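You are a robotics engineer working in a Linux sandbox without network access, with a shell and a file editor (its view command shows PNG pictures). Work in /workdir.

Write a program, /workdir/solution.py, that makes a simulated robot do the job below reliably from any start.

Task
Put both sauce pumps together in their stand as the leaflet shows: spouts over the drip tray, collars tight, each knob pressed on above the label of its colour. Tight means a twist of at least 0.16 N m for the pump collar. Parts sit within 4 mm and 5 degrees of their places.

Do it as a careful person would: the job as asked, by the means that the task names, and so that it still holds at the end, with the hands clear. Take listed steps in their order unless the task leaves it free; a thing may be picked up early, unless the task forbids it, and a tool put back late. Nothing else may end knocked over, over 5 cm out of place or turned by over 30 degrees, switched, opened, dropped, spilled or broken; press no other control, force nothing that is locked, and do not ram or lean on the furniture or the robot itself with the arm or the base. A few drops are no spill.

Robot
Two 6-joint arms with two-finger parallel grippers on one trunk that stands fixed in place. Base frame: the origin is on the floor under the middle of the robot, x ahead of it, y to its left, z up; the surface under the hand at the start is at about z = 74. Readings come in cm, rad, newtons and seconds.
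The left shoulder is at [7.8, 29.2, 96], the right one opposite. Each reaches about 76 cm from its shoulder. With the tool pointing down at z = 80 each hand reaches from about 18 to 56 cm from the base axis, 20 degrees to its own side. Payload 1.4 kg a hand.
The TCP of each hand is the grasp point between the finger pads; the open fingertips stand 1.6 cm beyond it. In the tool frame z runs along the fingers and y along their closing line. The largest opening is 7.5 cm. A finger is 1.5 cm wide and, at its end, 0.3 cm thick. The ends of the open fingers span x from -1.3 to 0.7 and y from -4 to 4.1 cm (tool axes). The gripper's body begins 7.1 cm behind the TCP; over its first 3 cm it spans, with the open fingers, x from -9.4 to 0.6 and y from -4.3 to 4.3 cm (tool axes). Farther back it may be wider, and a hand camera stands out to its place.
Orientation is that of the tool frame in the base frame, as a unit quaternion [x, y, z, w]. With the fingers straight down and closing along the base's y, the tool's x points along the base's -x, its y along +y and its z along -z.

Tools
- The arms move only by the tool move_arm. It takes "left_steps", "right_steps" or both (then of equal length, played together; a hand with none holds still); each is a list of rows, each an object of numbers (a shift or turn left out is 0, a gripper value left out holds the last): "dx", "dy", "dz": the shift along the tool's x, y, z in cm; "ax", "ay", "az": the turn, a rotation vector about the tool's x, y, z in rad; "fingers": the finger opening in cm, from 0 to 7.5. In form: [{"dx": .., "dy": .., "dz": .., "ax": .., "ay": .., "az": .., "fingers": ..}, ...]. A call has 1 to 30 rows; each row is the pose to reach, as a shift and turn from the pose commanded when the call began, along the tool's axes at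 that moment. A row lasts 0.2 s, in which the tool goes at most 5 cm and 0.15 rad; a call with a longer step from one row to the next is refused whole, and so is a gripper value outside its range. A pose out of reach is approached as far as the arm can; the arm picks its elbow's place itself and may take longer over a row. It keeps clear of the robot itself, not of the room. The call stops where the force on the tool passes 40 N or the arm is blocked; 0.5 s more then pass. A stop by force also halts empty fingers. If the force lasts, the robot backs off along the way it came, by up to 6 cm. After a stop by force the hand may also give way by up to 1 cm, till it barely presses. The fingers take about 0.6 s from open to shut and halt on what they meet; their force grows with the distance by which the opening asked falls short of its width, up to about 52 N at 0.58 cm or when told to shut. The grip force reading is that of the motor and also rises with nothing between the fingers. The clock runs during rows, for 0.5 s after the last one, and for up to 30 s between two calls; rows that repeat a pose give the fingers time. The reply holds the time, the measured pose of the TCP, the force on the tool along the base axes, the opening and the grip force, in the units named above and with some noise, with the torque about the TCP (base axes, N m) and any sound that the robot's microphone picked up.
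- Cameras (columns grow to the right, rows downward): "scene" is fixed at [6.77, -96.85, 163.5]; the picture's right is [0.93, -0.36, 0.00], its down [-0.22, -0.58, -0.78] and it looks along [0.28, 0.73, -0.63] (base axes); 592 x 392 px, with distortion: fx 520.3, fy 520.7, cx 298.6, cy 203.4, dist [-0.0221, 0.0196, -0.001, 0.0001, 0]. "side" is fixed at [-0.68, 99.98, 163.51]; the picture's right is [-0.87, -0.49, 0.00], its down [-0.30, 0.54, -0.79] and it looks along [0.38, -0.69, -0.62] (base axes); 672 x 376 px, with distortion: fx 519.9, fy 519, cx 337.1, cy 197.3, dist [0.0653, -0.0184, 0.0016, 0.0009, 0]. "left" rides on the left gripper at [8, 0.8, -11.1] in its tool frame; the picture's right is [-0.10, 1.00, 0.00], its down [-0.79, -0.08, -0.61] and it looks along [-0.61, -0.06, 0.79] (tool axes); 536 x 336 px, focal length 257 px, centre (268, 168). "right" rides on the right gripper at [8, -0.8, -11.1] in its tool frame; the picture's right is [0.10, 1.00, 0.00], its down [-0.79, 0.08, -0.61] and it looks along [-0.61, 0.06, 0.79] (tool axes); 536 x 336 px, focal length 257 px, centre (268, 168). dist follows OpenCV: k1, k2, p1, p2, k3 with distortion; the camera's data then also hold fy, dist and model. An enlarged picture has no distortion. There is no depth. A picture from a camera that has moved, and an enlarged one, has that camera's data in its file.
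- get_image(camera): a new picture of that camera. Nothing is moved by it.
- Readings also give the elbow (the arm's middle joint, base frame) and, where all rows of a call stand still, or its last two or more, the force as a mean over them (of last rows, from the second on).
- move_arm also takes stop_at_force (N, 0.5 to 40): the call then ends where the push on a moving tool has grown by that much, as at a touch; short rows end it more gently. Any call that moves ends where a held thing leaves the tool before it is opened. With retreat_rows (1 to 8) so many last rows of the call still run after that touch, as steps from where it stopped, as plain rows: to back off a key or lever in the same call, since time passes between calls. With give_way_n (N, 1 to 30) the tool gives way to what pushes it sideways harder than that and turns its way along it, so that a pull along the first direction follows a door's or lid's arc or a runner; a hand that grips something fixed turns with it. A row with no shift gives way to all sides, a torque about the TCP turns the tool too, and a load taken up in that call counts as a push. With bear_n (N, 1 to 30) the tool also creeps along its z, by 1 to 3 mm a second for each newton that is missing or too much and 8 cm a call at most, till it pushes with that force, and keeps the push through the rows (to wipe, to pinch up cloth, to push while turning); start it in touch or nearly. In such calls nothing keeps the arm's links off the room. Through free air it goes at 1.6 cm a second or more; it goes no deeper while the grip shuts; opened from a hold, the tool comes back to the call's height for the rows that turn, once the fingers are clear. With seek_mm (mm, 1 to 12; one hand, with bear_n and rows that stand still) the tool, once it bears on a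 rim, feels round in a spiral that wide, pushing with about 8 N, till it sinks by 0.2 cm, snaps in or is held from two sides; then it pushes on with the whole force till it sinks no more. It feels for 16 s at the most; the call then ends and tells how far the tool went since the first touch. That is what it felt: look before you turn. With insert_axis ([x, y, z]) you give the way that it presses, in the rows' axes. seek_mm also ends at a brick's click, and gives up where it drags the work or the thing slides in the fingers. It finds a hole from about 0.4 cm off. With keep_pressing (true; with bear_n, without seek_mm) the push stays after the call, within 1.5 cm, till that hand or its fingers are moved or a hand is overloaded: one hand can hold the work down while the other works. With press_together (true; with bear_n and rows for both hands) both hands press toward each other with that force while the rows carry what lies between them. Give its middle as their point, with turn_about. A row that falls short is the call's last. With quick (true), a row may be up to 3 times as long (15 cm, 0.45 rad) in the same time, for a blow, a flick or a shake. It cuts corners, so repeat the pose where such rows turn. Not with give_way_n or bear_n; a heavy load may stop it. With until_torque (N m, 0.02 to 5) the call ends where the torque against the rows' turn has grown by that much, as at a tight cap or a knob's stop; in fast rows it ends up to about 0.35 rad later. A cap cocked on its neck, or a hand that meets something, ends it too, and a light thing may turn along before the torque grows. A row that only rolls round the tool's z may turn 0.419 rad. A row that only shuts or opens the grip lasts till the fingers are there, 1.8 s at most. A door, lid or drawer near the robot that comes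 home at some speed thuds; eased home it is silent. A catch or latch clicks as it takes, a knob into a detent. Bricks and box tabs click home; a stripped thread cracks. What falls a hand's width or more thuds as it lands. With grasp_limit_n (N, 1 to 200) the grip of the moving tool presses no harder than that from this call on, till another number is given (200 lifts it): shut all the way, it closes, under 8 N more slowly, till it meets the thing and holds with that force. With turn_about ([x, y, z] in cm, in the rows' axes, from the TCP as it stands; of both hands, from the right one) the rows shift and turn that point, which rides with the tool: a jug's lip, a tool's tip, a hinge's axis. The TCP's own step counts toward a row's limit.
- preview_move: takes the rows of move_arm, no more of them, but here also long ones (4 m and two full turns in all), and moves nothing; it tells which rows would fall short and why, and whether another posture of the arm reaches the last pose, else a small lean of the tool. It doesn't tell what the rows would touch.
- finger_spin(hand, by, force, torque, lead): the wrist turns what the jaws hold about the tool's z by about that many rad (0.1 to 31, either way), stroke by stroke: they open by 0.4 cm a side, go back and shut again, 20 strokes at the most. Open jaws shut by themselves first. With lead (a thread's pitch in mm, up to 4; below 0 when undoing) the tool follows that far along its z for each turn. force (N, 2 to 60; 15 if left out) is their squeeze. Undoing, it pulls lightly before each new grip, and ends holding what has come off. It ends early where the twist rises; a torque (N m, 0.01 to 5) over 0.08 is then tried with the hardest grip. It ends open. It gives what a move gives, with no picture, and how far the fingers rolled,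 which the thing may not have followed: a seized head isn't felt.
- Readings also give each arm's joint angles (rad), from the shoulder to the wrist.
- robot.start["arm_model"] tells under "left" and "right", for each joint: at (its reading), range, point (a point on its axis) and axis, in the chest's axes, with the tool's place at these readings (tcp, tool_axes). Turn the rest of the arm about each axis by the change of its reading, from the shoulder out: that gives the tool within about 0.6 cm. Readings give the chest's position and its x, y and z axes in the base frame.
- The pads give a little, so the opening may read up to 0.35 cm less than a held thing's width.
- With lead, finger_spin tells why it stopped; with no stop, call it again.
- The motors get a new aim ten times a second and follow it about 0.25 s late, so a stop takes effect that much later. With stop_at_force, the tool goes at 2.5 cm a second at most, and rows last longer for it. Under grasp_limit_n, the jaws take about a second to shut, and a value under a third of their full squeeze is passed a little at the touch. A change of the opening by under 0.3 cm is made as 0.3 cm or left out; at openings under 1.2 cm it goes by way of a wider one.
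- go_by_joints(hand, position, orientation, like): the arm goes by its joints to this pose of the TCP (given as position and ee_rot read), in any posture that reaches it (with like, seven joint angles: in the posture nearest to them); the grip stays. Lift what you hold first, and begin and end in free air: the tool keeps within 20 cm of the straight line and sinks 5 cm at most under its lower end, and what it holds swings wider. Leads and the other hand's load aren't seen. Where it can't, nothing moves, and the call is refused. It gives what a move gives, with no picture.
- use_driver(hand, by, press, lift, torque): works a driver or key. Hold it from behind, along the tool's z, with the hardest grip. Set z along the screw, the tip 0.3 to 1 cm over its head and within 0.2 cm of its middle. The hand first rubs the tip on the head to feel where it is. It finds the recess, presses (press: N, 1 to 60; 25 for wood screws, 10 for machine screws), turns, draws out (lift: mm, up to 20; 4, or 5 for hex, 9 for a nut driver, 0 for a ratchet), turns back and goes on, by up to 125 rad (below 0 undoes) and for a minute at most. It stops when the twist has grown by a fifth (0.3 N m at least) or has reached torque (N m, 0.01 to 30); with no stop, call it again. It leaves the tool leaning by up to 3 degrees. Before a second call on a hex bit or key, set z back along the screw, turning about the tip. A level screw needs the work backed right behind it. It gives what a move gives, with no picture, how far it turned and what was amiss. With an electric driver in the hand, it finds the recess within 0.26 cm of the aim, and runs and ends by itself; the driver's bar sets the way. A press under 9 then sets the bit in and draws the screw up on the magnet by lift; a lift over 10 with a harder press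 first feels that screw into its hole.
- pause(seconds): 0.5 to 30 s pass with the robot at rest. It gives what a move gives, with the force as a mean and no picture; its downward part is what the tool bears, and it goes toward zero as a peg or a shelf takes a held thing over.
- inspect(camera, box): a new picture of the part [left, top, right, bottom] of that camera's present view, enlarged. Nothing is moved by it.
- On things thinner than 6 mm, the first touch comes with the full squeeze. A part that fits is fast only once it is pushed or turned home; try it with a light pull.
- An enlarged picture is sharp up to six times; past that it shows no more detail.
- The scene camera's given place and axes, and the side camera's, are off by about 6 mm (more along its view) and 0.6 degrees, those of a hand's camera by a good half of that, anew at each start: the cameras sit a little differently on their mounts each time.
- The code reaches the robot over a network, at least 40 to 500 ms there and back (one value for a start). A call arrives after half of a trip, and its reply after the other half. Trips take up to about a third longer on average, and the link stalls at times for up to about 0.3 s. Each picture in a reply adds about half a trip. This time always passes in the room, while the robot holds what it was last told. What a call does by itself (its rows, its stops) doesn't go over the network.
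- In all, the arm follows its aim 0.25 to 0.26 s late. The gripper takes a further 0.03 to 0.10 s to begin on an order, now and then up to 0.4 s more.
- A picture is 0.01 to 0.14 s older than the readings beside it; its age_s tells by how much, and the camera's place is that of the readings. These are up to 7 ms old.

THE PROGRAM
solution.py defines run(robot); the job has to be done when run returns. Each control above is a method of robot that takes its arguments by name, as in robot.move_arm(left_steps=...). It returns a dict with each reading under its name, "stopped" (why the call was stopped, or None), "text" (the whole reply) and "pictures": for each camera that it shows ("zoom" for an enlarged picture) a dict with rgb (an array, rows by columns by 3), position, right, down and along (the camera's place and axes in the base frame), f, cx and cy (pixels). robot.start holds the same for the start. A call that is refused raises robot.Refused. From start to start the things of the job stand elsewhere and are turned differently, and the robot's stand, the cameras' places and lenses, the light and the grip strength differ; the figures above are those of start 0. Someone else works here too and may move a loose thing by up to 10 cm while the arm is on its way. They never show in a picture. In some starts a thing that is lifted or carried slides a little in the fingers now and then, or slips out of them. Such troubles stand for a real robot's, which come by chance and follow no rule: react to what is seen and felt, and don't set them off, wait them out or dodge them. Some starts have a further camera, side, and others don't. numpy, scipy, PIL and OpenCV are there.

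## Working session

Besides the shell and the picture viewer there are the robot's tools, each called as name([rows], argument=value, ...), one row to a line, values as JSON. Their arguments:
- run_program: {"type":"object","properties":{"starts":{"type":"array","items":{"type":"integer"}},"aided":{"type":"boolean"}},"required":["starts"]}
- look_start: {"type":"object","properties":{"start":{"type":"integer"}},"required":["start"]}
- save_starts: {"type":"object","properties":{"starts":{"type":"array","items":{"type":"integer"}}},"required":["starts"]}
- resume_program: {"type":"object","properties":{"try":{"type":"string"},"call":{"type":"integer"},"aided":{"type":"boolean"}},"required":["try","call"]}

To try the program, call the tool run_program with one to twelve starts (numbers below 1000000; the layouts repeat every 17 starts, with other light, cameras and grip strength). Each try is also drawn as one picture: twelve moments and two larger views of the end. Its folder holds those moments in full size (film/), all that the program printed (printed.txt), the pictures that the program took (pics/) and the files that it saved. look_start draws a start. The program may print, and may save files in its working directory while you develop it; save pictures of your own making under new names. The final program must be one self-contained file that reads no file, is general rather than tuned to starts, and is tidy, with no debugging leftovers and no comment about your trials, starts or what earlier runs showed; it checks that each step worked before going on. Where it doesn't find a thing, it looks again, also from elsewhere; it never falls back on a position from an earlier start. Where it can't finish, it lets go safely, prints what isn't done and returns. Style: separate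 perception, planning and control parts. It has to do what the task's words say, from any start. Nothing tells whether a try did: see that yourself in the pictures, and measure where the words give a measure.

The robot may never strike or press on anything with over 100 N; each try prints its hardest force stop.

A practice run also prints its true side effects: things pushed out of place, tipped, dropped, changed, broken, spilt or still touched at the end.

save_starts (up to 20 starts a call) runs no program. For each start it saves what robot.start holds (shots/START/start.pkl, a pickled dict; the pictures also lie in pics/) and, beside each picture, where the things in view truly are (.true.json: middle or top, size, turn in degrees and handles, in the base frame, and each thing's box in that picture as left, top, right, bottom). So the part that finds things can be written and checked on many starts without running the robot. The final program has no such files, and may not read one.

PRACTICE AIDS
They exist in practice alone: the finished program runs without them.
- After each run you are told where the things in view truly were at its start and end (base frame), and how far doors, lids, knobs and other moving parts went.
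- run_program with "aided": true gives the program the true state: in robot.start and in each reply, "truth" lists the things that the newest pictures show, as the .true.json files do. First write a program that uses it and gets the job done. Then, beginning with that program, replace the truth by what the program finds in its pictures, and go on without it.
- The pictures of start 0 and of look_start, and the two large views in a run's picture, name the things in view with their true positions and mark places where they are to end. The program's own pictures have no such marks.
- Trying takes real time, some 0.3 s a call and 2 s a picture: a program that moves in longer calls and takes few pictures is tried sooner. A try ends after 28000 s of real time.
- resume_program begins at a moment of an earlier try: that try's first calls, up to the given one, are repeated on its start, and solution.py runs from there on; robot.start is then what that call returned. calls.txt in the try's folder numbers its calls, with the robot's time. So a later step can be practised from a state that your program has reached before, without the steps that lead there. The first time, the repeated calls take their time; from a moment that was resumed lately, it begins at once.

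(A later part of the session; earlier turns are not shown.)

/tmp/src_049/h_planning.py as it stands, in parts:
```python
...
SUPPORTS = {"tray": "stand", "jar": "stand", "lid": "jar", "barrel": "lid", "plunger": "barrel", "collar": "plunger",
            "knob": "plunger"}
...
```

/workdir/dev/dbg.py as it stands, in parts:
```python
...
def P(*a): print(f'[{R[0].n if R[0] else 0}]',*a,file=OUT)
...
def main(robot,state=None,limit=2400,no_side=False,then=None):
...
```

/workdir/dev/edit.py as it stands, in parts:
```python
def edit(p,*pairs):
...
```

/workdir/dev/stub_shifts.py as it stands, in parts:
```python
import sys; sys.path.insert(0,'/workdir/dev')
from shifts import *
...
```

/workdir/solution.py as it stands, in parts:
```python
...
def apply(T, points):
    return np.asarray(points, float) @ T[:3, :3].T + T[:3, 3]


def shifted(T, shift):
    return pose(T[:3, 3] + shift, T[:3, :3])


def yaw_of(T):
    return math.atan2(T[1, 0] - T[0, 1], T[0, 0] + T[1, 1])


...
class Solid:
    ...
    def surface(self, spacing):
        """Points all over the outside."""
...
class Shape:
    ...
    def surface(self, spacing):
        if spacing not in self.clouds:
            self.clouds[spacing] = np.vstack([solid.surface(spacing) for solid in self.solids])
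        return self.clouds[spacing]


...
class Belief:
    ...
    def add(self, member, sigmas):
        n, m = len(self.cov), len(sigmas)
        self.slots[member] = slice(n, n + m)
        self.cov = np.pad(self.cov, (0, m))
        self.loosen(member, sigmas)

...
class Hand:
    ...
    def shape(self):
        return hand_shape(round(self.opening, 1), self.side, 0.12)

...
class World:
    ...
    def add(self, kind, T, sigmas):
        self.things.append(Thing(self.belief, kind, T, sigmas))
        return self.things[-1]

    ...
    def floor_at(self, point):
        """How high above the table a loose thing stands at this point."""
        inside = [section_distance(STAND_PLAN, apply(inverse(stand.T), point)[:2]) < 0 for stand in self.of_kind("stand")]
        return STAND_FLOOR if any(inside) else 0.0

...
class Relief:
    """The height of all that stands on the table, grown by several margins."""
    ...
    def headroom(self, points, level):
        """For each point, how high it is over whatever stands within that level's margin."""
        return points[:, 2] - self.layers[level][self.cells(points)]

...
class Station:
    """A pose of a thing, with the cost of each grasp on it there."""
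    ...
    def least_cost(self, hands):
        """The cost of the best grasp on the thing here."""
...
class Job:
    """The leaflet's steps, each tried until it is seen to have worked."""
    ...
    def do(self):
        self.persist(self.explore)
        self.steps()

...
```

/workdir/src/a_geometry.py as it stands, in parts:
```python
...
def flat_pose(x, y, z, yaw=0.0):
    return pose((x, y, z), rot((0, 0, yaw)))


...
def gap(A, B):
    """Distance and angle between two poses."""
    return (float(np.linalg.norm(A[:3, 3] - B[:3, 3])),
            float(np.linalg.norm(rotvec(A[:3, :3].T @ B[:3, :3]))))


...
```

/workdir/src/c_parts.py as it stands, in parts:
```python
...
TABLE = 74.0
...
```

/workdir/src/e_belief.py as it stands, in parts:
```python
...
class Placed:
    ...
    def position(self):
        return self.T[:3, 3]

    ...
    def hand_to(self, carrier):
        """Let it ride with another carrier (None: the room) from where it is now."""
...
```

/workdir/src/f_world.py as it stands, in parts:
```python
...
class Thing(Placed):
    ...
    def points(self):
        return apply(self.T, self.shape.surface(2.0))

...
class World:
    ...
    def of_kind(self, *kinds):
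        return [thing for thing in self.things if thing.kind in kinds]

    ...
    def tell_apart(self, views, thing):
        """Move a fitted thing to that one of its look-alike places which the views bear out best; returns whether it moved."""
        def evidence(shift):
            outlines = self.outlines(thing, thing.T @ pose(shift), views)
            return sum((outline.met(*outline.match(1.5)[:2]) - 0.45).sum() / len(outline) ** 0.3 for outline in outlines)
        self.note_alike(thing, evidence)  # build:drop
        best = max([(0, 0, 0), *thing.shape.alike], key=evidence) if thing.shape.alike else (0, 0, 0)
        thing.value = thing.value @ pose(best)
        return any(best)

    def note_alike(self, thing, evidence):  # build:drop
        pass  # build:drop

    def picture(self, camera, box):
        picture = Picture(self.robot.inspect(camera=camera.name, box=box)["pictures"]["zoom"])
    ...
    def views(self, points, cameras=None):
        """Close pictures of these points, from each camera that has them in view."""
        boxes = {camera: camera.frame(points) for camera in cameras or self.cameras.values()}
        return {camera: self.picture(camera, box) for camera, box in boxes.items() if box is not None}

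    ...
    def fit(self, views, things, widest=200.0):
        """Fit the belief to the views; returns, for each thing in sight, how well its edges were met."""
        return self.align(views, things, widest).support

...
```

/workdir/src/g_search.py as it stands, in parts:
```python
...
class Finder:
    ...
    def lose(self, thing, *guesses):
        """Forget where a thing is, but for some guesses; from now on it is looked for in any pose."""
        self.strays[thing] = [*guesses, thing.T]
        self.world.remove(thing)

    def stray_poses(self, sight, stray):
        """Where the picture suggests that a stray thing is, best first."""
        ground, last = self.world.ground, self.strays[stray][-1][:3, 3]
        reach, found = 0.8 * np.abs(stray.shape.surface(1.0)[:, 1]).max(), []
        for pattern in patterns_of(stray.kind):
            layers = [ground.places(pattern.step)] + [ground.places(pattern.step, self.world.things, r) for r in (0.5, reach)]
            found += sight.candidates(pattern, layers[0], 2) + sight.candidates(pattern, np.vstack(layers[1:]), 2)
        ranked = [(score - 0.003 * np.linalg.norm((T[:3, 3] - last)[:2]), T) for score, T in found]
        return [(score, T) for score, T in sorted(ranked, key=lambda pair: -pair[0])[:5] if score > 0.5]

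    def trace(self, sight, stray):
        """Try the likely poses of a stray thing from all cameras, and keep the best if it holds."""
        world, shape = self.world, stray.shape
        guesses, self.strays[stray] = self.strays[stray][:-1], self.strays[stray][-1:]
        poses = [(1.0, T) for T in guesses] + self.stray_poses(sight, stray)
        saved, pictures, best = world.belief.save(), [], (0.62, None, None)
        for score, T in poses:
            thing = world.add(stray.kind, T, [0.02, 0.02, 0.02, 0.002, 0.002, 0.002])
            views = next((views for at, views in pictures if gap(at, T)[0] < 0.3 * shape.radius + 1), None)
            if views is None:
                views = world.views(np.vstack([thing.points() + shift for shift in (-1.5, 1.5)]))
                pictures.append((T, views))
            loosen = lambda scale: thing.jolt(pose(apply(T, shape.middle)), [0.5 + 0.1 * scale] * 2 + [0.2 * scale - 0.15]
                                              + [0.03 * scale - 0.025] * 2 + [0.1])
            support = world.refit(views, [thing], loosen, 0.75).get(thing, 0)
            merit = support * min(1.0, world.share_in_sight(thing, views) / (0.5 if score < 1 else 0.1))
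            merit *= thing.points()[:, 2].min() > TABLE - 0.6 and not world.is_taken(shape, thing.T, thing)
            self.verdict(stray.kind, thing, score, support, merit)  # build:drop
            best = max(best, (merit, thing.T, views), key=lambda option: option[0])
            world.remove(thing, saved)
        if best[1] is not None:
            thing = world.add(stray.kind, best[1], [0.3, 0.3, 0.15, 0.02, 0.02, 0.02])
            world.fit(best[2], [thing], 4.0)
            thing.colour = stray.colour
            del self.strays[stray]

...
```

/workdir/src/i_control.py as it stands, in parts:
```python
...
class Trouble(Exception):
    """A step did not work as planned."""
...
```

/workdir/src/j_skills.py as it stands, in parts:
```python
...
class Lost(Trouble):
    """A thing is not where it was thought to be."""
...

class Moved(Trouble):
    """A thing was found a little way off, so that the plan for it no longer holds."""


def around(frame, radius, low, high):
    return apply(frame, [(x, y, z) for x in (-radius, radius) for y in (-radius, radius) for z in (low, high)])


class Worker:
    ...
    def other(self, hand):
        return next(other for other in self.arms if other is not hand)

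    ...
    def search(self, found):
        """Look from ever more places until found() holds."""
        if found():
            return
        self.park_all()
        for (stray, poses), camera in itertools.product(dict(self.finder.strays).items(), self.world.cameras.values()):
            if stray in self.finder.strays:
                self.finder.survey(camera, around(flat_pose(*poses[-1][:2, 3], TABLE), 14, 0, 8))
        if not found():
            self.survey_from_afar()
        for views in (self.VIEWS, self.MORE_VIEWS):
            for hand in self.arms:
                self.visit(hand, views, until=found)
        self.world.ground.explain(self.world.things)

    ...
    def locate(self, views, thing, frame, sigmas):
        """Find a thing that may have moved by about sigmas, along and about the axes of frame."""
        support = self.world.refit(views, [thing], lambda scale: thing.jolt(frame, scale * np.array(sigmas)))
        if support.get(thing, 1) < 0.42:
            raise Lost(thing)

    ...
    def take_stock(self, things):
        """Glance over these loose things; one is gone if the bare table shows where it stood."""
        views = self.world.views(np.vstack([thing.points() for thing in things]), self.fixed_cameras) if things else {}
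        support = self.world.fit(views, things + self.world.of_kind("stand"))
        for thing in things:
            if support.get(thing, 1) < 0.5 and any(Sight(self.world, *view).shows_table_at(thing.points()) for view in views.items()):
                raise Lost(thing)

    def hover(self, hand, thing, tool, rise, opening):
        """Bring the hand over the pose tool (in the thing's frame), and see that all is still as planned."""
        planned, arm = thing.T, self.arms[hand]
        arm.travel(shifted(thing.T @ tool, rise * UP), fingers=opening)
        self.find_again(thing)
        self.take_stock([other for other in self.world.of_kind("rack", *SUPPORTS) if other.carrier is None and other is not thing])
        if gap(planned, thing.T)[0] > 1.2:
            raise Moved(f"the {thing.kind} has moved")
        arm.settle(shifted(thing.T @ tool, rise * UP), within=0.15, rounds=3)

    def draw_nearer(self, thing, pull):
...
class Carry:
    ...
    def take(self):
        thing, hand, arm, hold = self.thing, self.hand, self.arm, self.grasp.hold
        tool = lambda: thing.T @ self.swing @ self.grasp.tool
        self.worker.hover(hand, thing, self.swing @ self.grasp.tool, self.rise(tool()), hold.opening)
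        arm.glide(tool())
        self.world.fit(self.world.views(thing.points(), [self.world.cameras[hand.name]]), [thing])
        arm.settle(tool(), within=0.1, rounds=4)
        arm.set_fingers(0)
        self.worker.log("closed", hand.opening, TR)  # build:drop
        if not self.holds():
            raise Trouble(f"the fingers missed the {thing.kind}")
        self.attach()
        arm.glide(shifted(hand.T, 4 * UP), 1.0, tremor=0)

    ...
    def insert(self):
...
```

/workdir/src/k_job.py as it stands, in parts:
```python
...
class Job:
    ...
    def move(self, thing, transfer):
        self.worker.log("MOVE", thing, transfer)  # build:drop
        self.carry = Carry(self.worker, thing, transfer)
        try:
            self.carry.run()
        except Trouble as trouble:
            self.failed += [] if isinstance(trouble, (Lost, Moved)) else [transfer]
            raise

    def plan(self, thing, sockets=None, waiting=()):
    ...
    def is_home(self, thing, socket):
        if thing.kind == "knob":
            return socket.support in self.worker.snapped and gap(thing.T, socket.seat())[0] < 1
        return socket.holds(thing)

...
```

```bash
cd /workdir; cat > /tmp/e4.py <<'E'
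import sys; sys.path.insert(0,'/workdir/dev')
from edit import edit
edit('src/f_world.py',
 ('        self.note_alike(thing, evidence)  # build:drop\n',''),
 ('''    def note_alike(self, thing, evidence):  # build:drop
        pass  # build:drop

''',''))
edit('src/g_search.py',
 ('''        self.strays[thing] = [*guesses, thing.T]
''','''        thing.hand_to(None)
        self.strays[thing] = [*guesses, thing.T]
'''),
 ('ground, last = self.world.ground, self.strays[stray][-1][:3, 3]','ground, last = self.world.ground, stray.position'),
 ('''        guesses, self.strays[stray] = self.strays[stray][:-1], self.strays[stray][-1:]
''','''        guesses, self.strays[stray] = self.strays[stray], []
'''))
edit('src/j_skills.py',
 (('class Moved(Trouble):','def around('),''),
 ('''        for (stray, poses), camera in itertools.product(dict(self.finder.strays).items(), self.world.cameras.values()):''',
  '''        for stray, camera in itertools.product(list(self.finder.strays), self.world.cameras.values()):'''),
 ('flat_pose(*poses[-1][:2, 3], TABLE)','flat_pose(*stray.position[:2], TABLE)'),
 ('        if support.get(thing, 1) < 0.42:\n','        if self.world.tell_apart(views, thing) or support.get(thing, 1) < 0.42:\n'),
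 ('''        self.take_stock([other for other in self.world.of_kind("rack", *SUPPORTS) if other.carrier is None and other is not thing])
        if gap(planned, thing.T)[0] > 1.2:
            raise Moved(f"the {thing.kind} has moved")
''','''        if gap(planned, thing.T)[0] > 1.2:
            raise Lost(thing)
        self.take_stock([other for other in self.world.of_kind("rack", *SUPPORTS) if other.carrier is None and other is not thing])
'''),
 ('''        self.world.fit(self.world.views(thing.points(), [self.world.cameras[hand.name]]), [thing])
''','''        views = self.world.views(thing.points(), [self.world.cameras[hand.name]])
        self.world.fit(views, [thing])
        if self.world.tell_apart(views, thing):
            raise Lost(thing)
'''))
edit('src/k_job.py',
 ('''            self.failed += [] if isinstance(trouble, (Lost, Moved)) else [transfer]
            raise
''','''            self.failed += [] if isinstance(trouble, Lost) else [transfer]
            raise
        if transfer.socket.support is not None and not self.is_home(thing, transfer.socket):
            self.failed.append(transfer)
            raise Lost(thing) if len(self.failed) > 2 else Trouble(f"the {thing.kind} does not sit right")
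'''))
E
python3 /tmp/e4.py; grep -n "Moved\|strays" dev/*.py src/*.py | grep -v fallback | cut -c1-190; grep -h -B1 "closed" runs/048*/log.txt runs/043*/log.txt | grep -v closed | grep -o " s0\.[0-9]*.*" | awk '{print $1, $3}' | sort | head -12 | tr '\n' ';'
```

```text
dev/dbg.py:90:    for t in w.things+list(job.finder.strays): t.shape=None
dev/dbg.py:92:    for t in w.things+list(job.finder.strays): t.shape=SHAPES[t.kind]
dev/dbg.py:98:    job,n=pickle.load(open(path,'rb')); job.failed=[]; job.finder.__dict__.setdefault('strays',{}); job.finder.__dict__.setdefault('merits',{}); job.worker.__dict__.setdefault(
dev/dbg.py:99:    for t in job.world.things+list(job.finder.strays): t.shape=SHAPES[t.kind]
dev/drops.py:45:        pickle.dump((w,sight.camera.name,(cv2.imencode('.png',p.rgb)[1],p.f,p.centre,p.stated),stray.kind,s.strays[stray][-1],x,D.count),open(f'stray_{R[0].n:04d}.pkl','wb'))
dev/drops.py:53:    if stray not in s.strays:
dev/drops.py:70:        for t in job.finder.strays: x=D.seen.get(t); P('LOST',t.kind,x and (x['centre'],x.get('tilt')))
dev/mock.py:8:    job,n=pickle.load(open(path,'rb')); job.failed=[]; job.finder.__dict__.setdefault('strays',{}); job.worker.__dict__.setdefault('snapped',set())
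dev/mock.py:100:    for t,poses in list(s.finder.strays.items()):
dev/mock.py:102:        s.world.add(t.kind,T,[.1]*6).colour=t.colour; del s.finder.strays[t]
src/g_search.py:227:        self.strays, self.merits, world.ground = {}, {}, Ground()
src/g_search.py:234:        known = [thing.kind for thing in (*self.world.things, *self.strays)]
src/g_search.py:254:        for stray in list(self.strays):
src/g_search.py:292:        self.strays[thing] = [*guesses, thing.T]
src/g_search.py:308:        guesses, self.strays[stray] = self.strays[stray], []
src/g_search.py:329:            del self.strays[stray]
src/j_skills.py:91:        for stray, camera in itertools.product(list(self.finder.strays), self.world.cameras.values()):
src/j_skills.py:92:            if stray in self.finder.strays:
src/k_job.py:96:            self.worker.search(lambda: not self.finder.strays and not set(kinds) & set(self.finder.missing()))
src/k_job.py:97:        for stray in self.finder.strays:
s0.00 REJ;s0.19 REJ;s0.52 jar52;s0.54 jar54;s0.54 jar54;s0.59 plun59;s0.60 jar60;s0.60 jar60;s0.61 coll61;s0.61 jar61;s0.61 jar61;s0.61 lid61;
```

```bash
cd /workdir; for f in runs/048*/log.txt runs/043*/log.txt runs/039*/log.txt runs/038*/log.txt; do grep -B1 -A3 "closed" $f | grep -A4 "REJ" | grep -A3 -B1 "closed" | head -5 | cut -c1-120 | sed "s|^|${f:5:12} |"; done | grep -v "^.* --" | head -40; sed -n 98,104p dev/mock.py | cut -c1-220
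```

```text
043_start129 [602]      v202 ri s0.00 u0.0 REJ 
043_start129 [604]    closed 4.47 [1.0, 0.3]
043_start129 [609]      v203 scrile s0.82 u1.7  plun86/85/86 barr80/91/80 lid66/98/93 jar80 stan96
043_start129 [609]      v204 scrile s0.83 u1.1  coll73/86/87
043_start129 [609]      truth collar [ 0.01 -0.05 -0.05] tilt 1 1
043_start130 [736]      v223 ri s0.19 u1.6 REJ coll19
043_start130 [737]    closed 0.0 [0.7]
043_start130 [737] TROUBLE the fingers missed the collar 
043_start130 [740] MOVE collar [ 43. -40.  74.] 0 tilt 0 cost 4.4 right p 42 h -20 21 to [ 63. -14.  84.] -29 t911
043_start130 [745]      v224 scrilesi s0.93 u0.5  knob90/96 knob94
038_start89/ [371]      v143 ri s0.00 u0.0 REJ 
038_start89/ [374]    closed 0.86 [2.1, 1.7, 0.7]
038_start89/ [379]      v144 scrile s0.83 u1.1  barr56/66 lid82/95 jar94/85 stan89
038_start89/ [379]      v145 scrile s0.84 u1.6  barr63/66 lid82/95 jar98/95 stan89
038_start89/ [379]      v146 scrile s0.84 u1.0  barr55/66 lid82/95 jar87/95 stan89
    if found(): return
    s.park_all()
    for t,poses in list(s.finder.strays.items()):
        T=poses[0] if len(poses)>1 and C.hidden is t else poses[-1]
        s.world.add(t.kind,T,[.1]*6).colour=t.colour; del s.finder.strays[t]
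Worker.search=search; C.hidden=None; C.closing=False; C.target=None
def fits(w,thing,T,others,gap_=.5):
```

```bash
cd /workdir; cat > /tmp/e5.py <<'E'
import sys; sys.path.insert(0,'/workdir/dev')
from edit import edit
edit('src/j_skills.py',
 ('''        self.world.fit(views, [thing])
        if self.world.tell_apart(views, thing):
''','''        if self.world.fit(views, [thing]).get(thing, 1) < 0.3 or self.world.tell_apart(views, thing):
'''))
edit('dev/drops.py',('s.strays[stray][-1]','stray.T'))
E
python3 /tmp/e5.py
cat > dev/moves.py <<'E'
"""whole job, with the belief of a thing shifted (as if someone had moved it) before most first picks"""
from dbg import *
_choose=Job.choose; DONE=set(); RNG=[None]
def choose(job,kind,side,seat):
    thing=_choose(job,kind,side,seat); w=job.world; rng=RNG[0]
    if (kind,side) not in DONE and kind!='plunger' and not w.floor_at(thing.position):
        DONE.add((kind,side)); true=thing.T.copy(); relief=Relief(w,[thing]); hands=list(w.hands.values())
        for _ in range(20):
            a=rng.uniform(0,2*np.pi); size=rng.uniform(1.5,8)
            if kind in('tray','jar','lid'): a=yaw_of(true)+np.pi/2*(1+2*rng.integers(2) if kind=='tray' else rng.integers(4))+rng.normal()*.1
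            T=shifted(true,size*np.array([np.cos(a),np.sin(a),0]))
            if relief.headroom(apply(T,thing.shape.surface(1.)),1).min()<-.3 or T[0,3]<25: continue
            if Station(kind,T,relief).least_cost(hands)<3:
                thing.value=T; P('SHIFTED',kind,(T-true)[:2,3]); break
    return thing
Job.choose=choose
def moves(job):
    RNG[0]=np.random.default_rng(int(os.getcwd().split('start')[-1])); job.do()
E
cat > dev/stub_moves.py <<'E'
import sys; sys.path.insert(0,'/workdir/dev')
from moves import *
def run(robot):
    main(robot,no_side=int(os.getcwd().split('start')[-1])%2==1,then=moves)
E
cp dev/stub_moves.py solution.py; cd /tmp; python3 -c "
import sys; sys.path.insert(0,'/workdir/dev'); import moves; print('ok')"; cd /workdir; timeout 200 python3 dev/mock.py 0 2 0.3 2>&1 | tail -5 | cut -c1-200
```

```text
ok
Setback: the lid is not where it was.
Setback: the barrel is not where it was.
1 ok stand [56.  2.] moves 15 t17 barrel[31. 19.] barrel[67. 23.] collar[ 66. -23.] knob[59. 27.] knob[ 74. -26.] | 
0 ok stand [56.  2.] moves 15 t27 jar[ 44. -26.] barrel[33. 18.] barrel[57. 52.] knob[30. 28.] knob[ 62. -39.] | 
```

run_program(starts=[163,164,165,173], aided=true)

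```text
start 163: the program ran to its end; ended at 1963 s after 1144 calls; force stops 0; side effects: none; picture: runs/054_start163/film.png
truly, at the start (base frame, cm): sauce jar middle [56.2, 23.2, 78.0], turned 171.0 degrees; pump lid middle [79.3, 39.1, 76.8], turned 80.0 degrees; pump barrel middle [38.5, 20.8, 79.0], turned 112.0 degrees; pump plunger middle [45.5, 36.2, 81.1], turned -90.0 degrees; sauce jar middle [63.3, -11.3, 78.0], turned -179.0 degrees; pump lid middle [69.4, -30.6, 76.8], turned 32.0 degrees; pump barrel middle [38.7, 48.9, 79.0], turned 119.0 degrees; pump plunger middle [45.5, 25.2, 81.1], turned -90.0 degrees; drip tray middle [41.4, 5.2, 74.9], turned -86.0 degrees; pump collar middle [48.6, -9.8, 75.4], turned 59.0 degrees; red pump knob middle [35.7, -9.1, 75.5], turned 157.0 degrees; pump collar middle [46.6, -18.8, 75.4], turned 103.0 degrees; yellow pump knob middle [36.9, -20.0, 75.5], turned -6.0 degrees; herb dip pot middle [54.5, 52.5, 75.1], turned -80.0 degrees
truly, at the end (base frame, cm): sauce jar middle [61.5, 11.8, 78.4], turned 88.0 degrees; pump lid middle [59.7, 11.8, 84.5], turned -90.0 degrees; pump barrel middle [62.6, 1.2, 80.6], turned 72.0 degrees; pump plunger middle [62.8, 11.9, 82.9], turned -115.0 degrees; sauce jar middle [61.4, 1.2, 78.4], turned -92.0 degrees; pump lid middle [59.5, 1.2, 84.5], turned -90.0 degrees; pump barrel middle [62.9, 11.8, 80.6], turned 80.0 degrees; pump plunger middle [62.6, 1.2, 82.9], turned -98.0 degrees; drip tray middle [52.7, 6.5, 75.3], turned -90.0 degrees; pump collar middle [62.8, 11.8, 84.8], turned 100.0 degrees; red pump knob middle [62.8, 11.9, 89.9], turned -167.0 degrees; pump collar middle [62.6, 1.2, 84.8], turned 143.0 degrees; yellow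 pump knob middle [62.6, 1.2, 89.9], turned -56.0 degrees; herb dip pot middle [54.5, 52.5, 75.1], turned -80.0 degrees
truly, parts that move: pizza box lid flap turns from 90 (shut) to 0 (open) degrees: 0 at the start, 0 to 0 on the way, 0 at the end; pizza box right lid wing turns from 90 (shut) to 0 (open) degrees: 0 at the start, 0 to 0 on the way, 0 at the end
Setback: the tray is not where it was.
41 TROUBLE the tray is not where it was 
Setback: the jar is not where it was.
92 TROUBLE the jar is not where it was 
Setback: the jar is not where it was.
150 TROUBLE the jar is not where it was 
Setback: the lid is not where it was.
207 TROUBLE the lid is not where it was 
Setback: the lid is not where it was.
287 TROUBLE the lid is not where it was 
Setback: the barrel is not where it was.
367 TROUBLE the barrel is not where it was 
Setback: the barrel is not where it was.
434 TROUBLE the barrel is not where it was 
Setback: the collar is not where it was.
575 TROUBLE the collar is not where it was 
Setback: the collar is not where it was.
764 TROUBLE the collar is not where it was 
Setback: the knob is not where it was.
1006 TROUBLE the knob is not where it was 
Setback: the knob is not where it was.
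1082 TROUBLE the knob is not where it was 
DONE 1144 981 103

start 164: the program ran to its end; ended at 2099 s after 1319 calls; force stops 0; side effects: none; picture: runs/054_start164/film.png
truly, at the start (base frame, cm): sauce jar middle [63.9, 9.0, 78.0], turned 80.0 degrees; pump lid middle [59.0, 20.7, 76.8], turned -90.0 degrees; pump barrel middle [51.9, 8.1, 79.0], turned -91.0 degrees; pump plunger middle [45.5, 21.2, 81.1], turned -90.0 degrees; sauce jar middle [63.4, -27.3, 78.0], turned 47.0 degrees; pump lid middle [57.0, -45.5, 76.8], turned 53.0 degrees; pump barrel middle [37.7, 21.8, 79.0], turned 63.0 degrees; pump plunger middle [45.5, 10.2, 81.1], turned -90.0 degrees; drip tray middle [36.7, -13.4, 74.9], turned 94.0 degrees; pump collar middle [33.1, -30.7, 75.4], turned 116.0 degrees; red pump knob middle [47.8, -30.3, 75.5], turned -119.0 degrees; pump collar middle [43.4, -40.7, 75.4], turned 128.0 degrees; yellow pump knob middle [45.6, -11.3, 75.5], turned 71.0 degrees; pizza box right lid wing middle [40.9, 59.7, 74.1], turned to 0.0 degrees (shut 90.0, open 0.0); pizza box lid flap middle [51.5, 48.9, 74.1], turned to 0.0 degrees (shut 90.0, open 0.0); pizza box right back ear middle [40.0, 71.6, 74.1], turned to 0.0 degrees (shut 90.0, open 0.0)
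truly, at the end (base frame, cm): sauce jar middle [61.4, -3.2, 78.4], turned 88.0 degrees; pump lid middle [59.5, -3.3, 84.5], turned -90.0 degrees; pump barrel middle [62.7, -13.8, 80.6], turned -149.0 degrees; pump plunger middle [62.6, -3.2, 82.9], turned -102.0 degrees; sauce jar middle [61.5, -13.8, 78.4], turned 88.0 degrees; pump lid middle [59.6, -13.8, 84.5], turned -90.0 degrees; pump barrel middle [62.6, -3.3, 80.6], turned 16.0 degrees; pump plunger middle [62.7, -13.8, 82.9], turned -122.0 degrees; drip tray middle [52.5, -8.4, 75.3], turned 90.0 degrees; pump collar middle [62.6, -3.3, 84.8], turned 79.0 degrees; red pump knob middle [62.6, -3.2, 89.9], turned -93.0 degrees; pump collar middle [62.6, -13.8, 84.8], turned 157.0 degrees; yellow pump knob middle [62.7, -13.8, 89.9], turned 52.0 degrees; herb dip pot middle [54.5, 37.5, 75.1], turned -80.0 degrees; pizza box lid flap middle [51.5, 48.9, 74.1], turned to 0.0 degrees (shut 90.0, open 0.0); pizza box right lid wing middle [40.9, 59.7, 74.1], turned to 0.0 degrees (shut 90.0, open 0.0)
truly, parts that move: pizza box right lid wing turns from 90 (shut) to 0 (open) degrees: 0 at the start, 0 to 0 on the way, 0 at the end; pizza box lid flap turns from 90 (shut) to 0 (open) degrees: 0 at the start, 0 to 0 on the way, 0 at the end; pizza box right back ear turns from 90 (shut) to 0 (open) degrees: 0 at the start, 0 to 0 on the way, 0 at the end
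Setback: the tray is not where it was.
79 TROUBLE the tray is not where it was 
Setback: the jar is not where it was.
142 TROUBLE the jar is not where it was 
Setback: the jar is not where it was.
205 TROUBLE the jar is not where it was 
Setback: the lid is not where it was.
271 TROUBLE the lid is not where it was 
Setback: the lid is not where it was.
360 TROUBLE the lid is not where it was 
Setback: the barrel is not where it was.
455 TROUBLE the barrel is not where it was 
Setback: the barrel is not where it was.
523 TROUBLE the barrel is not where it was 
Setback: the collar is not where it was.
687 TROUBLE the collar is not where it was 
Setback: the collar is not where it was.
932 TROUBLE the collar is not where it was 
Setback: the knob is not where it was.
1140 TROUBLE the knob is not where it was 
Setback: the knob is not where it was.
1235 TROUBLE the knob is not where it was 
DONE 1319 1058 122

start 165: the program ran to its end; ended at 2329 s after 1230 calls; force stops 0; side effects: none; picture: runs/054_start165/film.png
truly, at the start (base frame, cm): sauce jar middle [67.3, 12.8, 78.0], turned -106.0 degrees; pump lid middle [67.4, 29.0, 76.8], turned -71.0 degrees; pump barrel middle [54.0, 12.9, 79.0], turned -15.0 degrees; pump plunger middle [45.5, 26.2, 81.1], turned -90.0 degrees; sauce jar middle [68.6, -22.3, 78.0], turned 178.0 degrees; pump lid middle [61.9, -36.0, 76.8], turned -94.0 degrees; pump barrel middle [37.9, 23.0, 79.0], turned 103.0 degrees; pump plunger middle [45.5, 15.2, 81.1], turned -90.0 degrees; drip tray middle [41.1, -10.9, 74.9], turned 89.0 degrees; pump collar middle [56.3, -24.0, 75.4], turned -158.0 degrees; red pump knob middle [36.2, -34.8, 75.5], turned 135.0 degrees; pump collar middle [46.0, -26.8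, 75.4], turned 23.0 degrees; yellow pump knob middle [47.3, -35.8, 75.5], turned -103.0 degrees; pizza box right lid wing middle [40.9, 64.7, 74.1], turned to 0.0 degrees (shut 90.0, open 0.0); pizza box lid flap middle [51.5, 53.9, 74.1], turned to 0.0 degrees (shut 90.0, open 0.0); herb dip pot middle [54.5, 42.5, 75.1], turned -80.0 degrees
truly, at the end (base frame, cm): sauce jar middle [61.4, 1.8, 78.4], turned -91.0 degrees; pump lid middle [59.6, 1.8, 84.5], turned -90.0 degrees; pump barrel middle [62.6, -8.8, 80.6], turned -41.0 degrees; pump plunger middle [62.8, 1.9, 82.9], turned -109.0 degrees; sauce jar middle [61.4, -8.8, 78.4], turned -92.0 degrees; pump lid middle [59.5, -8.8, 84.5], turned -90.0 degrees; pump barrel middle [62.7, 1.8, 80.6], turned 53.0 degrees; pump plunger middle [62.5, -8.9, 82.9], turned -119.0 degrees; drip tray middle [52.4, -3.4, 75.3], turned 90.0 degrees; pump collar middle [62.7, 1.8, 84.8], turned -138.0 degrees; red pump knob middle [62.8, 1.9, 89.9], turned 119.0 degrees; pump collar middle [62.6, -8.8, 84.8], turned 35.0 degrees; yellow pump knob middle [62.5, -8.9, 89.9], turned -73.0 degrees; herb dip pot middle [54.5, 42.5, 75.1], turned -80.0 degrees; pizza box lid flap middle [51.5, 53.9, 74.1], turned to 0.0 degrees (shut 90.0, open 0.0); pizza box right lid wing middle [40.9, 64.7, 74.1], turned to 0.0 degrees (shut 90.0, open 0.0)
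truly, parts that move: pizza box right lid wing turns from 90 (shut) to 0 (open) degrees: 0 at the start, 0 to 0 on the way, 0 at the end; pizza box lid flap turns from 90 (shut) to 0 (open) degrees: 0 at the start, 0 to 0 on the way, 0 at the end
Setback: the tray is not where it was.
41 TROUBLE the tray is not where it was 
Setback: the jar is not where it was.
97 TROUBLE the jar is not where it was 
Setback: the jar is not where it was.
150 TROUBLE the jar is not where it was 
Setback: the lid is not where it was.
206 TROUBLE the lid is not where it was 
Setback: something holds the hand back.
245 TROUBLE something holds the hand back 
Setback: the lid is not where it was.
333 TROUBLE the lid is not where it was 
Setback: the barrel is not where it was.
388 TROUBLE the barrel is not where it was 
Setback: the barrel is not where it was.
456 TROUBLE the barrel is not where it was 
Setback: the collar is not where it was.
605 TROUBLE the collar is not where it was 
Setback: the collar is not where it was.
816 TROUBLE the collar is not where it was 
Setback: the knob is not where it was.
1004 TROUBLE the knob is not where it was 
Setback: the knob is not where it was.
1066 TROUBLE the knob is not where it was 
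Setback: the knob is not where it was.
1095 TROUBLE the knob is not where it was 
Setback: the knob is not where it was.
1121 TROUBLE the knob is not where it was 
Setback: the knob is not where it was.
1147 TROUBLE the knob is not where it was 
Setback: the knob is not where it was.
1173 TROUBLE the knob is not where it was 
DONE 1230 1076 110

start 173: the program ran to its end; ended at 1861 s after 1002 calls; force stops 0; side effects: none; picture: runs/054_start173/film.png
truly, at the start (base frame, cm): sauce jar middle [52.1, 19.7, 78.0], turned 19.0 degrees; pump lid middle [63.0, 34.9, 76.8], turned -79.0 degrees; pump barrel middle [26.5, 27.2, 79.0], turned 37.0 degrees; pump plunger middle [35.5, 31.2, 81.1], turned -90.0 degrees; sauce jar middle [57.4, -17.5, 78.0], turned -67.0 degrees; pump lid middle [51.8, -32.5, 76.8], turned -110.0 degrees; pump barrel middle [53.2, -0.9, 79.4], turned 124.0 degrees; pump plunger middle [35.5, 20.2, 81.1], turned -90.0 degrees; drip tray middle [35.6, -13.3, 74.9], turned 103.0 degrees; pump collar middle [44.9, -19.6, 75.4], turned -168.0 degrees; red pump knob middle [38.8, -28.4, 75.5], turned 175.0 degrees; pump collar middle [25.1, -16.3, 75.4], turned 123.0 degrees; yellow pump knob middle [29.0, -34.7, 75.5], turned -84.0 degrees; herb dip pot middle [44.5, 47.5, 75.1], turned -80.0 degrees
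truly, at the end (base frame, cm): sauce jar middle [51.5, 6.8, 78.4], turned -92.0 degrees; pump lid middle [49.6, 6.8, 84.5], turned -90.0 degrees; pump barrel middle [52.7, 6.8, 80.6], turned 83.0 degrees; pump plunger middle [52.7, 6.8, 82.9], turned -123.0 degrees; sauce jar middle [51.5, -3.8, 78.4], turned -92.0 degrees; pump lid middle [49.6, -3.7, 84.5], turned -90.0 degrees; pump barrel middle [52.7, -3.8, 80.6], turned 106.0 degrees; pump plunger middle [52.6, -3.7, 82.9], turned -118.0 degrees; drip tray middle [42.6, 1.6, 75.3], turned 90.0 degrees; pump collar middle [52.7, -3.8, 84.8], turned -148.0 degrees; red pump knob middle [52.7, 6.8, 89.9], turned -101.0 degrees; pump collar middle [52.7, 6.8, 84.8], turned 169.0 degrees; yellow pump knob middle [52.6, -3.7, 89.9], turned -113.0 degrees; herb dip pot middle [44.5, 47.5, 75.1], turned -80.0 degrees; pizza box lid flap middle [41.5, 58.9, 74.1], turned to 0.0 degrees (shut 90.0, open 0.0); chilli dip pot middle [55.5, 47.5, 75.1], turned -105.0 degrees
truly, parts that move: pizza box lid flap turns from 90 (shut) to 0 (open) degrees: 0 at the start, 0 to 0 on the way, 0 at the end; pizza box right lid wing turns from 90 (shut) to 0 (open) degrees: 0 at the start, 0 to 0 on the way, 0 at the end
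Setback: the tray is not where it was.
41 TROUBLE the tray is not where it was 
Setback: the jar is not where it was.
89 TROUBLE the jar is not where it was 
Setback: the jar is not where it was.
174 TROUBLE the jar is not where it was 
Setback: the lid is not where it was.
230 TROUBLE the lid is not where it was 
Setback: the lid is not where it was.
279 TROUBLE the lid is not where it was 
Setback: the barrel is not where it was.
332 TROUBLE the barrel is not where it was 
Setback: the arm fell short of a pose.
398 TROUBLE the arm fell short of a pose 
Setback: the barrel is not where it was.
406 TROUBLE the barrel is not where it was 
Setback: the collar is not where it was.
546 TROUBLE the collar is not where it was 
Setback: the collar is not where it was.
718 TROUBLE the collar is not where it was 
Setback: the knob is not where it was.
883 TROUBLE the knob is not where it was 
Setback: the knob is not where it was.
942 TROUBLE the knob is not where it was 
DONE 1002 886 85
```

```bash
cd /workdir; cp dev/fallback_051.py solution.py; awk -F'[][]' '$2>=1056 && $2<=1200' runs/054_start165/log.txt | cut -c1-135 | grep -v "truth" | head -75; echo; awk -F'[][]' '$2>=215 && $2<=262' runs/054_start165/log.txt | cut -c1-150 | tail -22
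```

```text
[1056] HEARD snap
[1062]      v461 scrile s0.89 u2.0  plun96/65/89 lid92/90 jar97/62 stan95
[1062]      v462 scrile s0.87 u3.3  knob85/93/83
[1062]    released [ 0.09 -0.06 -0.09] [-0.01 -0.37 -1.78]
[1062] SAVED knob1
[1062] SHIFTED knob [-3.23  4.92]
[1062] MOVE knob [ 44. -31.  74.] 0 tilt 0 cost 2.7 right p 50 h 0 20 to [63. -9. 89.] -30 t968
[1066]      v463 scrile s0.00 u0.0 REJ 
[1066]      v464 scrile s0.08 u0.7 REJ knob6/5/15
[1066]      v465 scrile s0.12 u1.6 REJ knob6/5/25
[1066]      v466 scrile s0.31 u3.9  knob15/13/63
[1066] OFF TRUTH knob [ 1.55 -2.96  0.01] tilt 0 0
[1066] TROUBLE the knob is not where it was 
[1071]      v467 sc s0.89 u1.4  stan89 plun98 tray79 jar100 jar99
[1074]      v468 scrile s0.23 u3.6 REJ knob13/21/35
[1074]      v469 scrile s0.25 u2.8 REJ knob16/24/37
[1074]      v470 scrile s0.38 u3.2  knob13/46/59
[1074]    no    knob [ 61.4 -10.   86. ] tilt 10 1.00 0.38 0.38
[1077]      v471 scrile s0.33 u1.6  knob15/4/65
[1077]      v472 scrile s0.41 u2.0  knob20/3/82
[1077]      v473 scrile s0.78 u3.2  knob88/7/91
[1077]    FOUND knob [ 47.  -35.4  74.2] tilt 1 1.00 0.78 0.78
[1080]      v474 scrile s0.57 u1.5  knob88/98/12
[1080]      v475 scrile s0.89 u4.2  knob89/93/88
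[1080]    FOUND knob [ 47.1 -36.1  73.6] tilt 1 0.92 0.89 0.89
[1083]      v476 scrile s0.44 u2.3  knob58/30/33
[1083]      v477 scrile s0.45 u1.6  knob58/64/28
[1083]      v478 scrile s0.33 u0.6  knob34/41/31
[1083]    no    knob [ 46.8 -33.7  75.9] tilt 90 0.75 0.44 0.44
[1083]      v479 scrile s0.54 u3.5  knob89/15
[1083]      v480 scrile s0.90 u4.7  knob89/91
[1083]    FOUND knob [ 47.1 -36.2  73.5] tilt 1 0.69 0.90 0.90
[1083]      v481 scrile s0.29 u1.8 REJ knob21/79/24
[1083]      v482 scrile s0.29 u2.2 REJ knob21/74/25
[1083]      v483 scrile s0.33 u1.2  knob25/74/31
[1083]    no    knob [ 45.8 -36.1  74.8] tilt 59 0.69 0.33 0.33
[1085]      v484 scle s0.48 u1.6  knob56/41
[1085]      v485 scle s0.54 u1.3  knob59/49
[1085]      v486 scle s0.54 u1.3  knob59/49
[1085]    no    knob [ 47.2 -36.7  77.2] tilt 178 0.61 0.54 0.54
[1085]      v487 scrile s0.87 u5.5  knob86/88
[1085] MOVE knob [ 47. -37.  73.] 0 tilt 1 cost 3.1 right p 46 h -20 20 to [63. -9. 89.] -30 t982
[1089]      v488 scrile s0.19 u0.8 REJ stan22 tray15
[1089]      v489 scrile s0.63 u1.8  knob92/13/91
[1089]      v490 scrile s0.63 u1.2  knob93/12/92
[1089]      v491 scrile s0.63 u1.5  knob92/9/92
[1089] OFF TRUTH knob [-0.12  1.18  1.11] tilt 0 1
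[1090]      v492 sc s0.98 u0.8  rack98
[1095]      v493 ri s0.13 u0.5 REJ knob13
[1095] TROUBLE the knob is not where it was 
[1100]      v494 sc s0.85 u0.6  stan86 plun99 tray63 jar99 lid89
[1103]      v495 scrile s0.20 u2.0 REJ knob11/21/30
[1103]      v496 scrile s0.25 u2.6 REJ knob14/23/40
[1103]      v497 scrile s0.37 u3.5  knob29/44/41
[1103]    no    knob [61.5 -6.8 85.8] tilt 11 1.00 0.37 0.37
[1105]      v498 scle s0.87 u1.0  knob85/88
[1105]    no    knob [ 47.2 -36.9  72.9] tilt 1 1.00 0.87 0.00
[1105]      v499 scle s0.54 u1.1  knob88/15
[1105]      v500 scle s0.90 u3.0  knob87/93
[1105]    FOUND knob [ 47.1 -36.3  73.5] tilt 1 0.93 0.90 0.90
[1108]      v501 scrile s0.30 u1.0  knob39/22
[1108]      v502 scrile s0.35 u3.7  knob35/36
[1108]      v503 scrile s0.34 u1.6  knob34/35
[1108]    no    knob [ 47.2 -38.6  73.9] tilt 59 0.89 0.35 0.00
[1111]      v504 scrile s0.44 u1.7  knob59/29
[1111]      v505 scrile s0.47 u2.1  knob64/30
[1111]      v506 scrile s0.49 u2.2  knob67/30
[1111]    no    knob [ 46.7 -33.7  75.9] tilt 90 0.81 0.44 0.44
[1111]      v507 scrile s0.42 u3.1  knob18/3/81
[1111]      v508 scrile s0.63 u3.0  knob89/33
[1111]      v509 scrile s0.90 u2.1  knob88/91
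[1111]    FOUND knob [ 47.  -35.7  74. ] tilt 1 0.71 0.90 0.90
[1113]      v510 scle s0.52 u1.8  knob58/45
[1113]      v511 scle s0.55 u1.5  knob59/50
[1113]      v512 scle s0.40 u0.8  knob30/49

[236] OFF TRUTH lid [ 0.04 -0.49  0.05] tilt 11 11
[236]    in hand [-0.14 -0.08  0.02] [-2.41  1.67 -3.21]
[241]      v151 scrile s0.49 u3.7  jar45/29/11 stan90/44/68
[241]      v152 scrile s0.55 u3.2  jar46/37/18 stan90/42/92
[241]      v153 scrile s0.58 u2.2  jar53/48/24 stan91/42/91
[241]      v154 scrile s0.43 u2.0  lid36/59/31
[241]      v155 scrile s0.75 u4.6  lid63/76/82
[241]      truth lid [ 0.1  -0.32 -0.07] tilt 12 12
[241]    in hand [-0.09 -0.11 -0.1 ] [-3.28  3.72 -4.08]
[245] TROUBLE something holds the hand back 
[249]    down [0.54 0.02 0.03] 0.8
[258]      v156 sc s0.80 u1.2  stan81 knob86 coll95 coll95 jar54
[261]      v157 scrile s0.83 u2.2  lid76/87/88
[261]    FOUND lid [ 63.6 -34.1  74. ] tilt 0 1.00 0.83 0.83
[261]      v158 scrile s0.83 u3.6  lid77/87/86
[261]    FOUND lid [ 63.7 -34.1  74. ] tilt 0 1.00 0.83 0.83
[261]      v159 scrile s0.82 u2.2  lid76/84/88
[261]    FOUND lid [ 63.7 -34.   74. ] tilt 0 0.94 0.82 0.82
[261]      v160 scrile s0.50 u2.2  lid50/47/55
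[261]      v161 scrile s0.49 u1.5  lid49/42/56
[261]      v162 scrile s0.50 u1.4  lid49/47/55
[261]    no    lid [ 66.1 -34.   74. ] tilt 0 0.57 0.50 0.50
```

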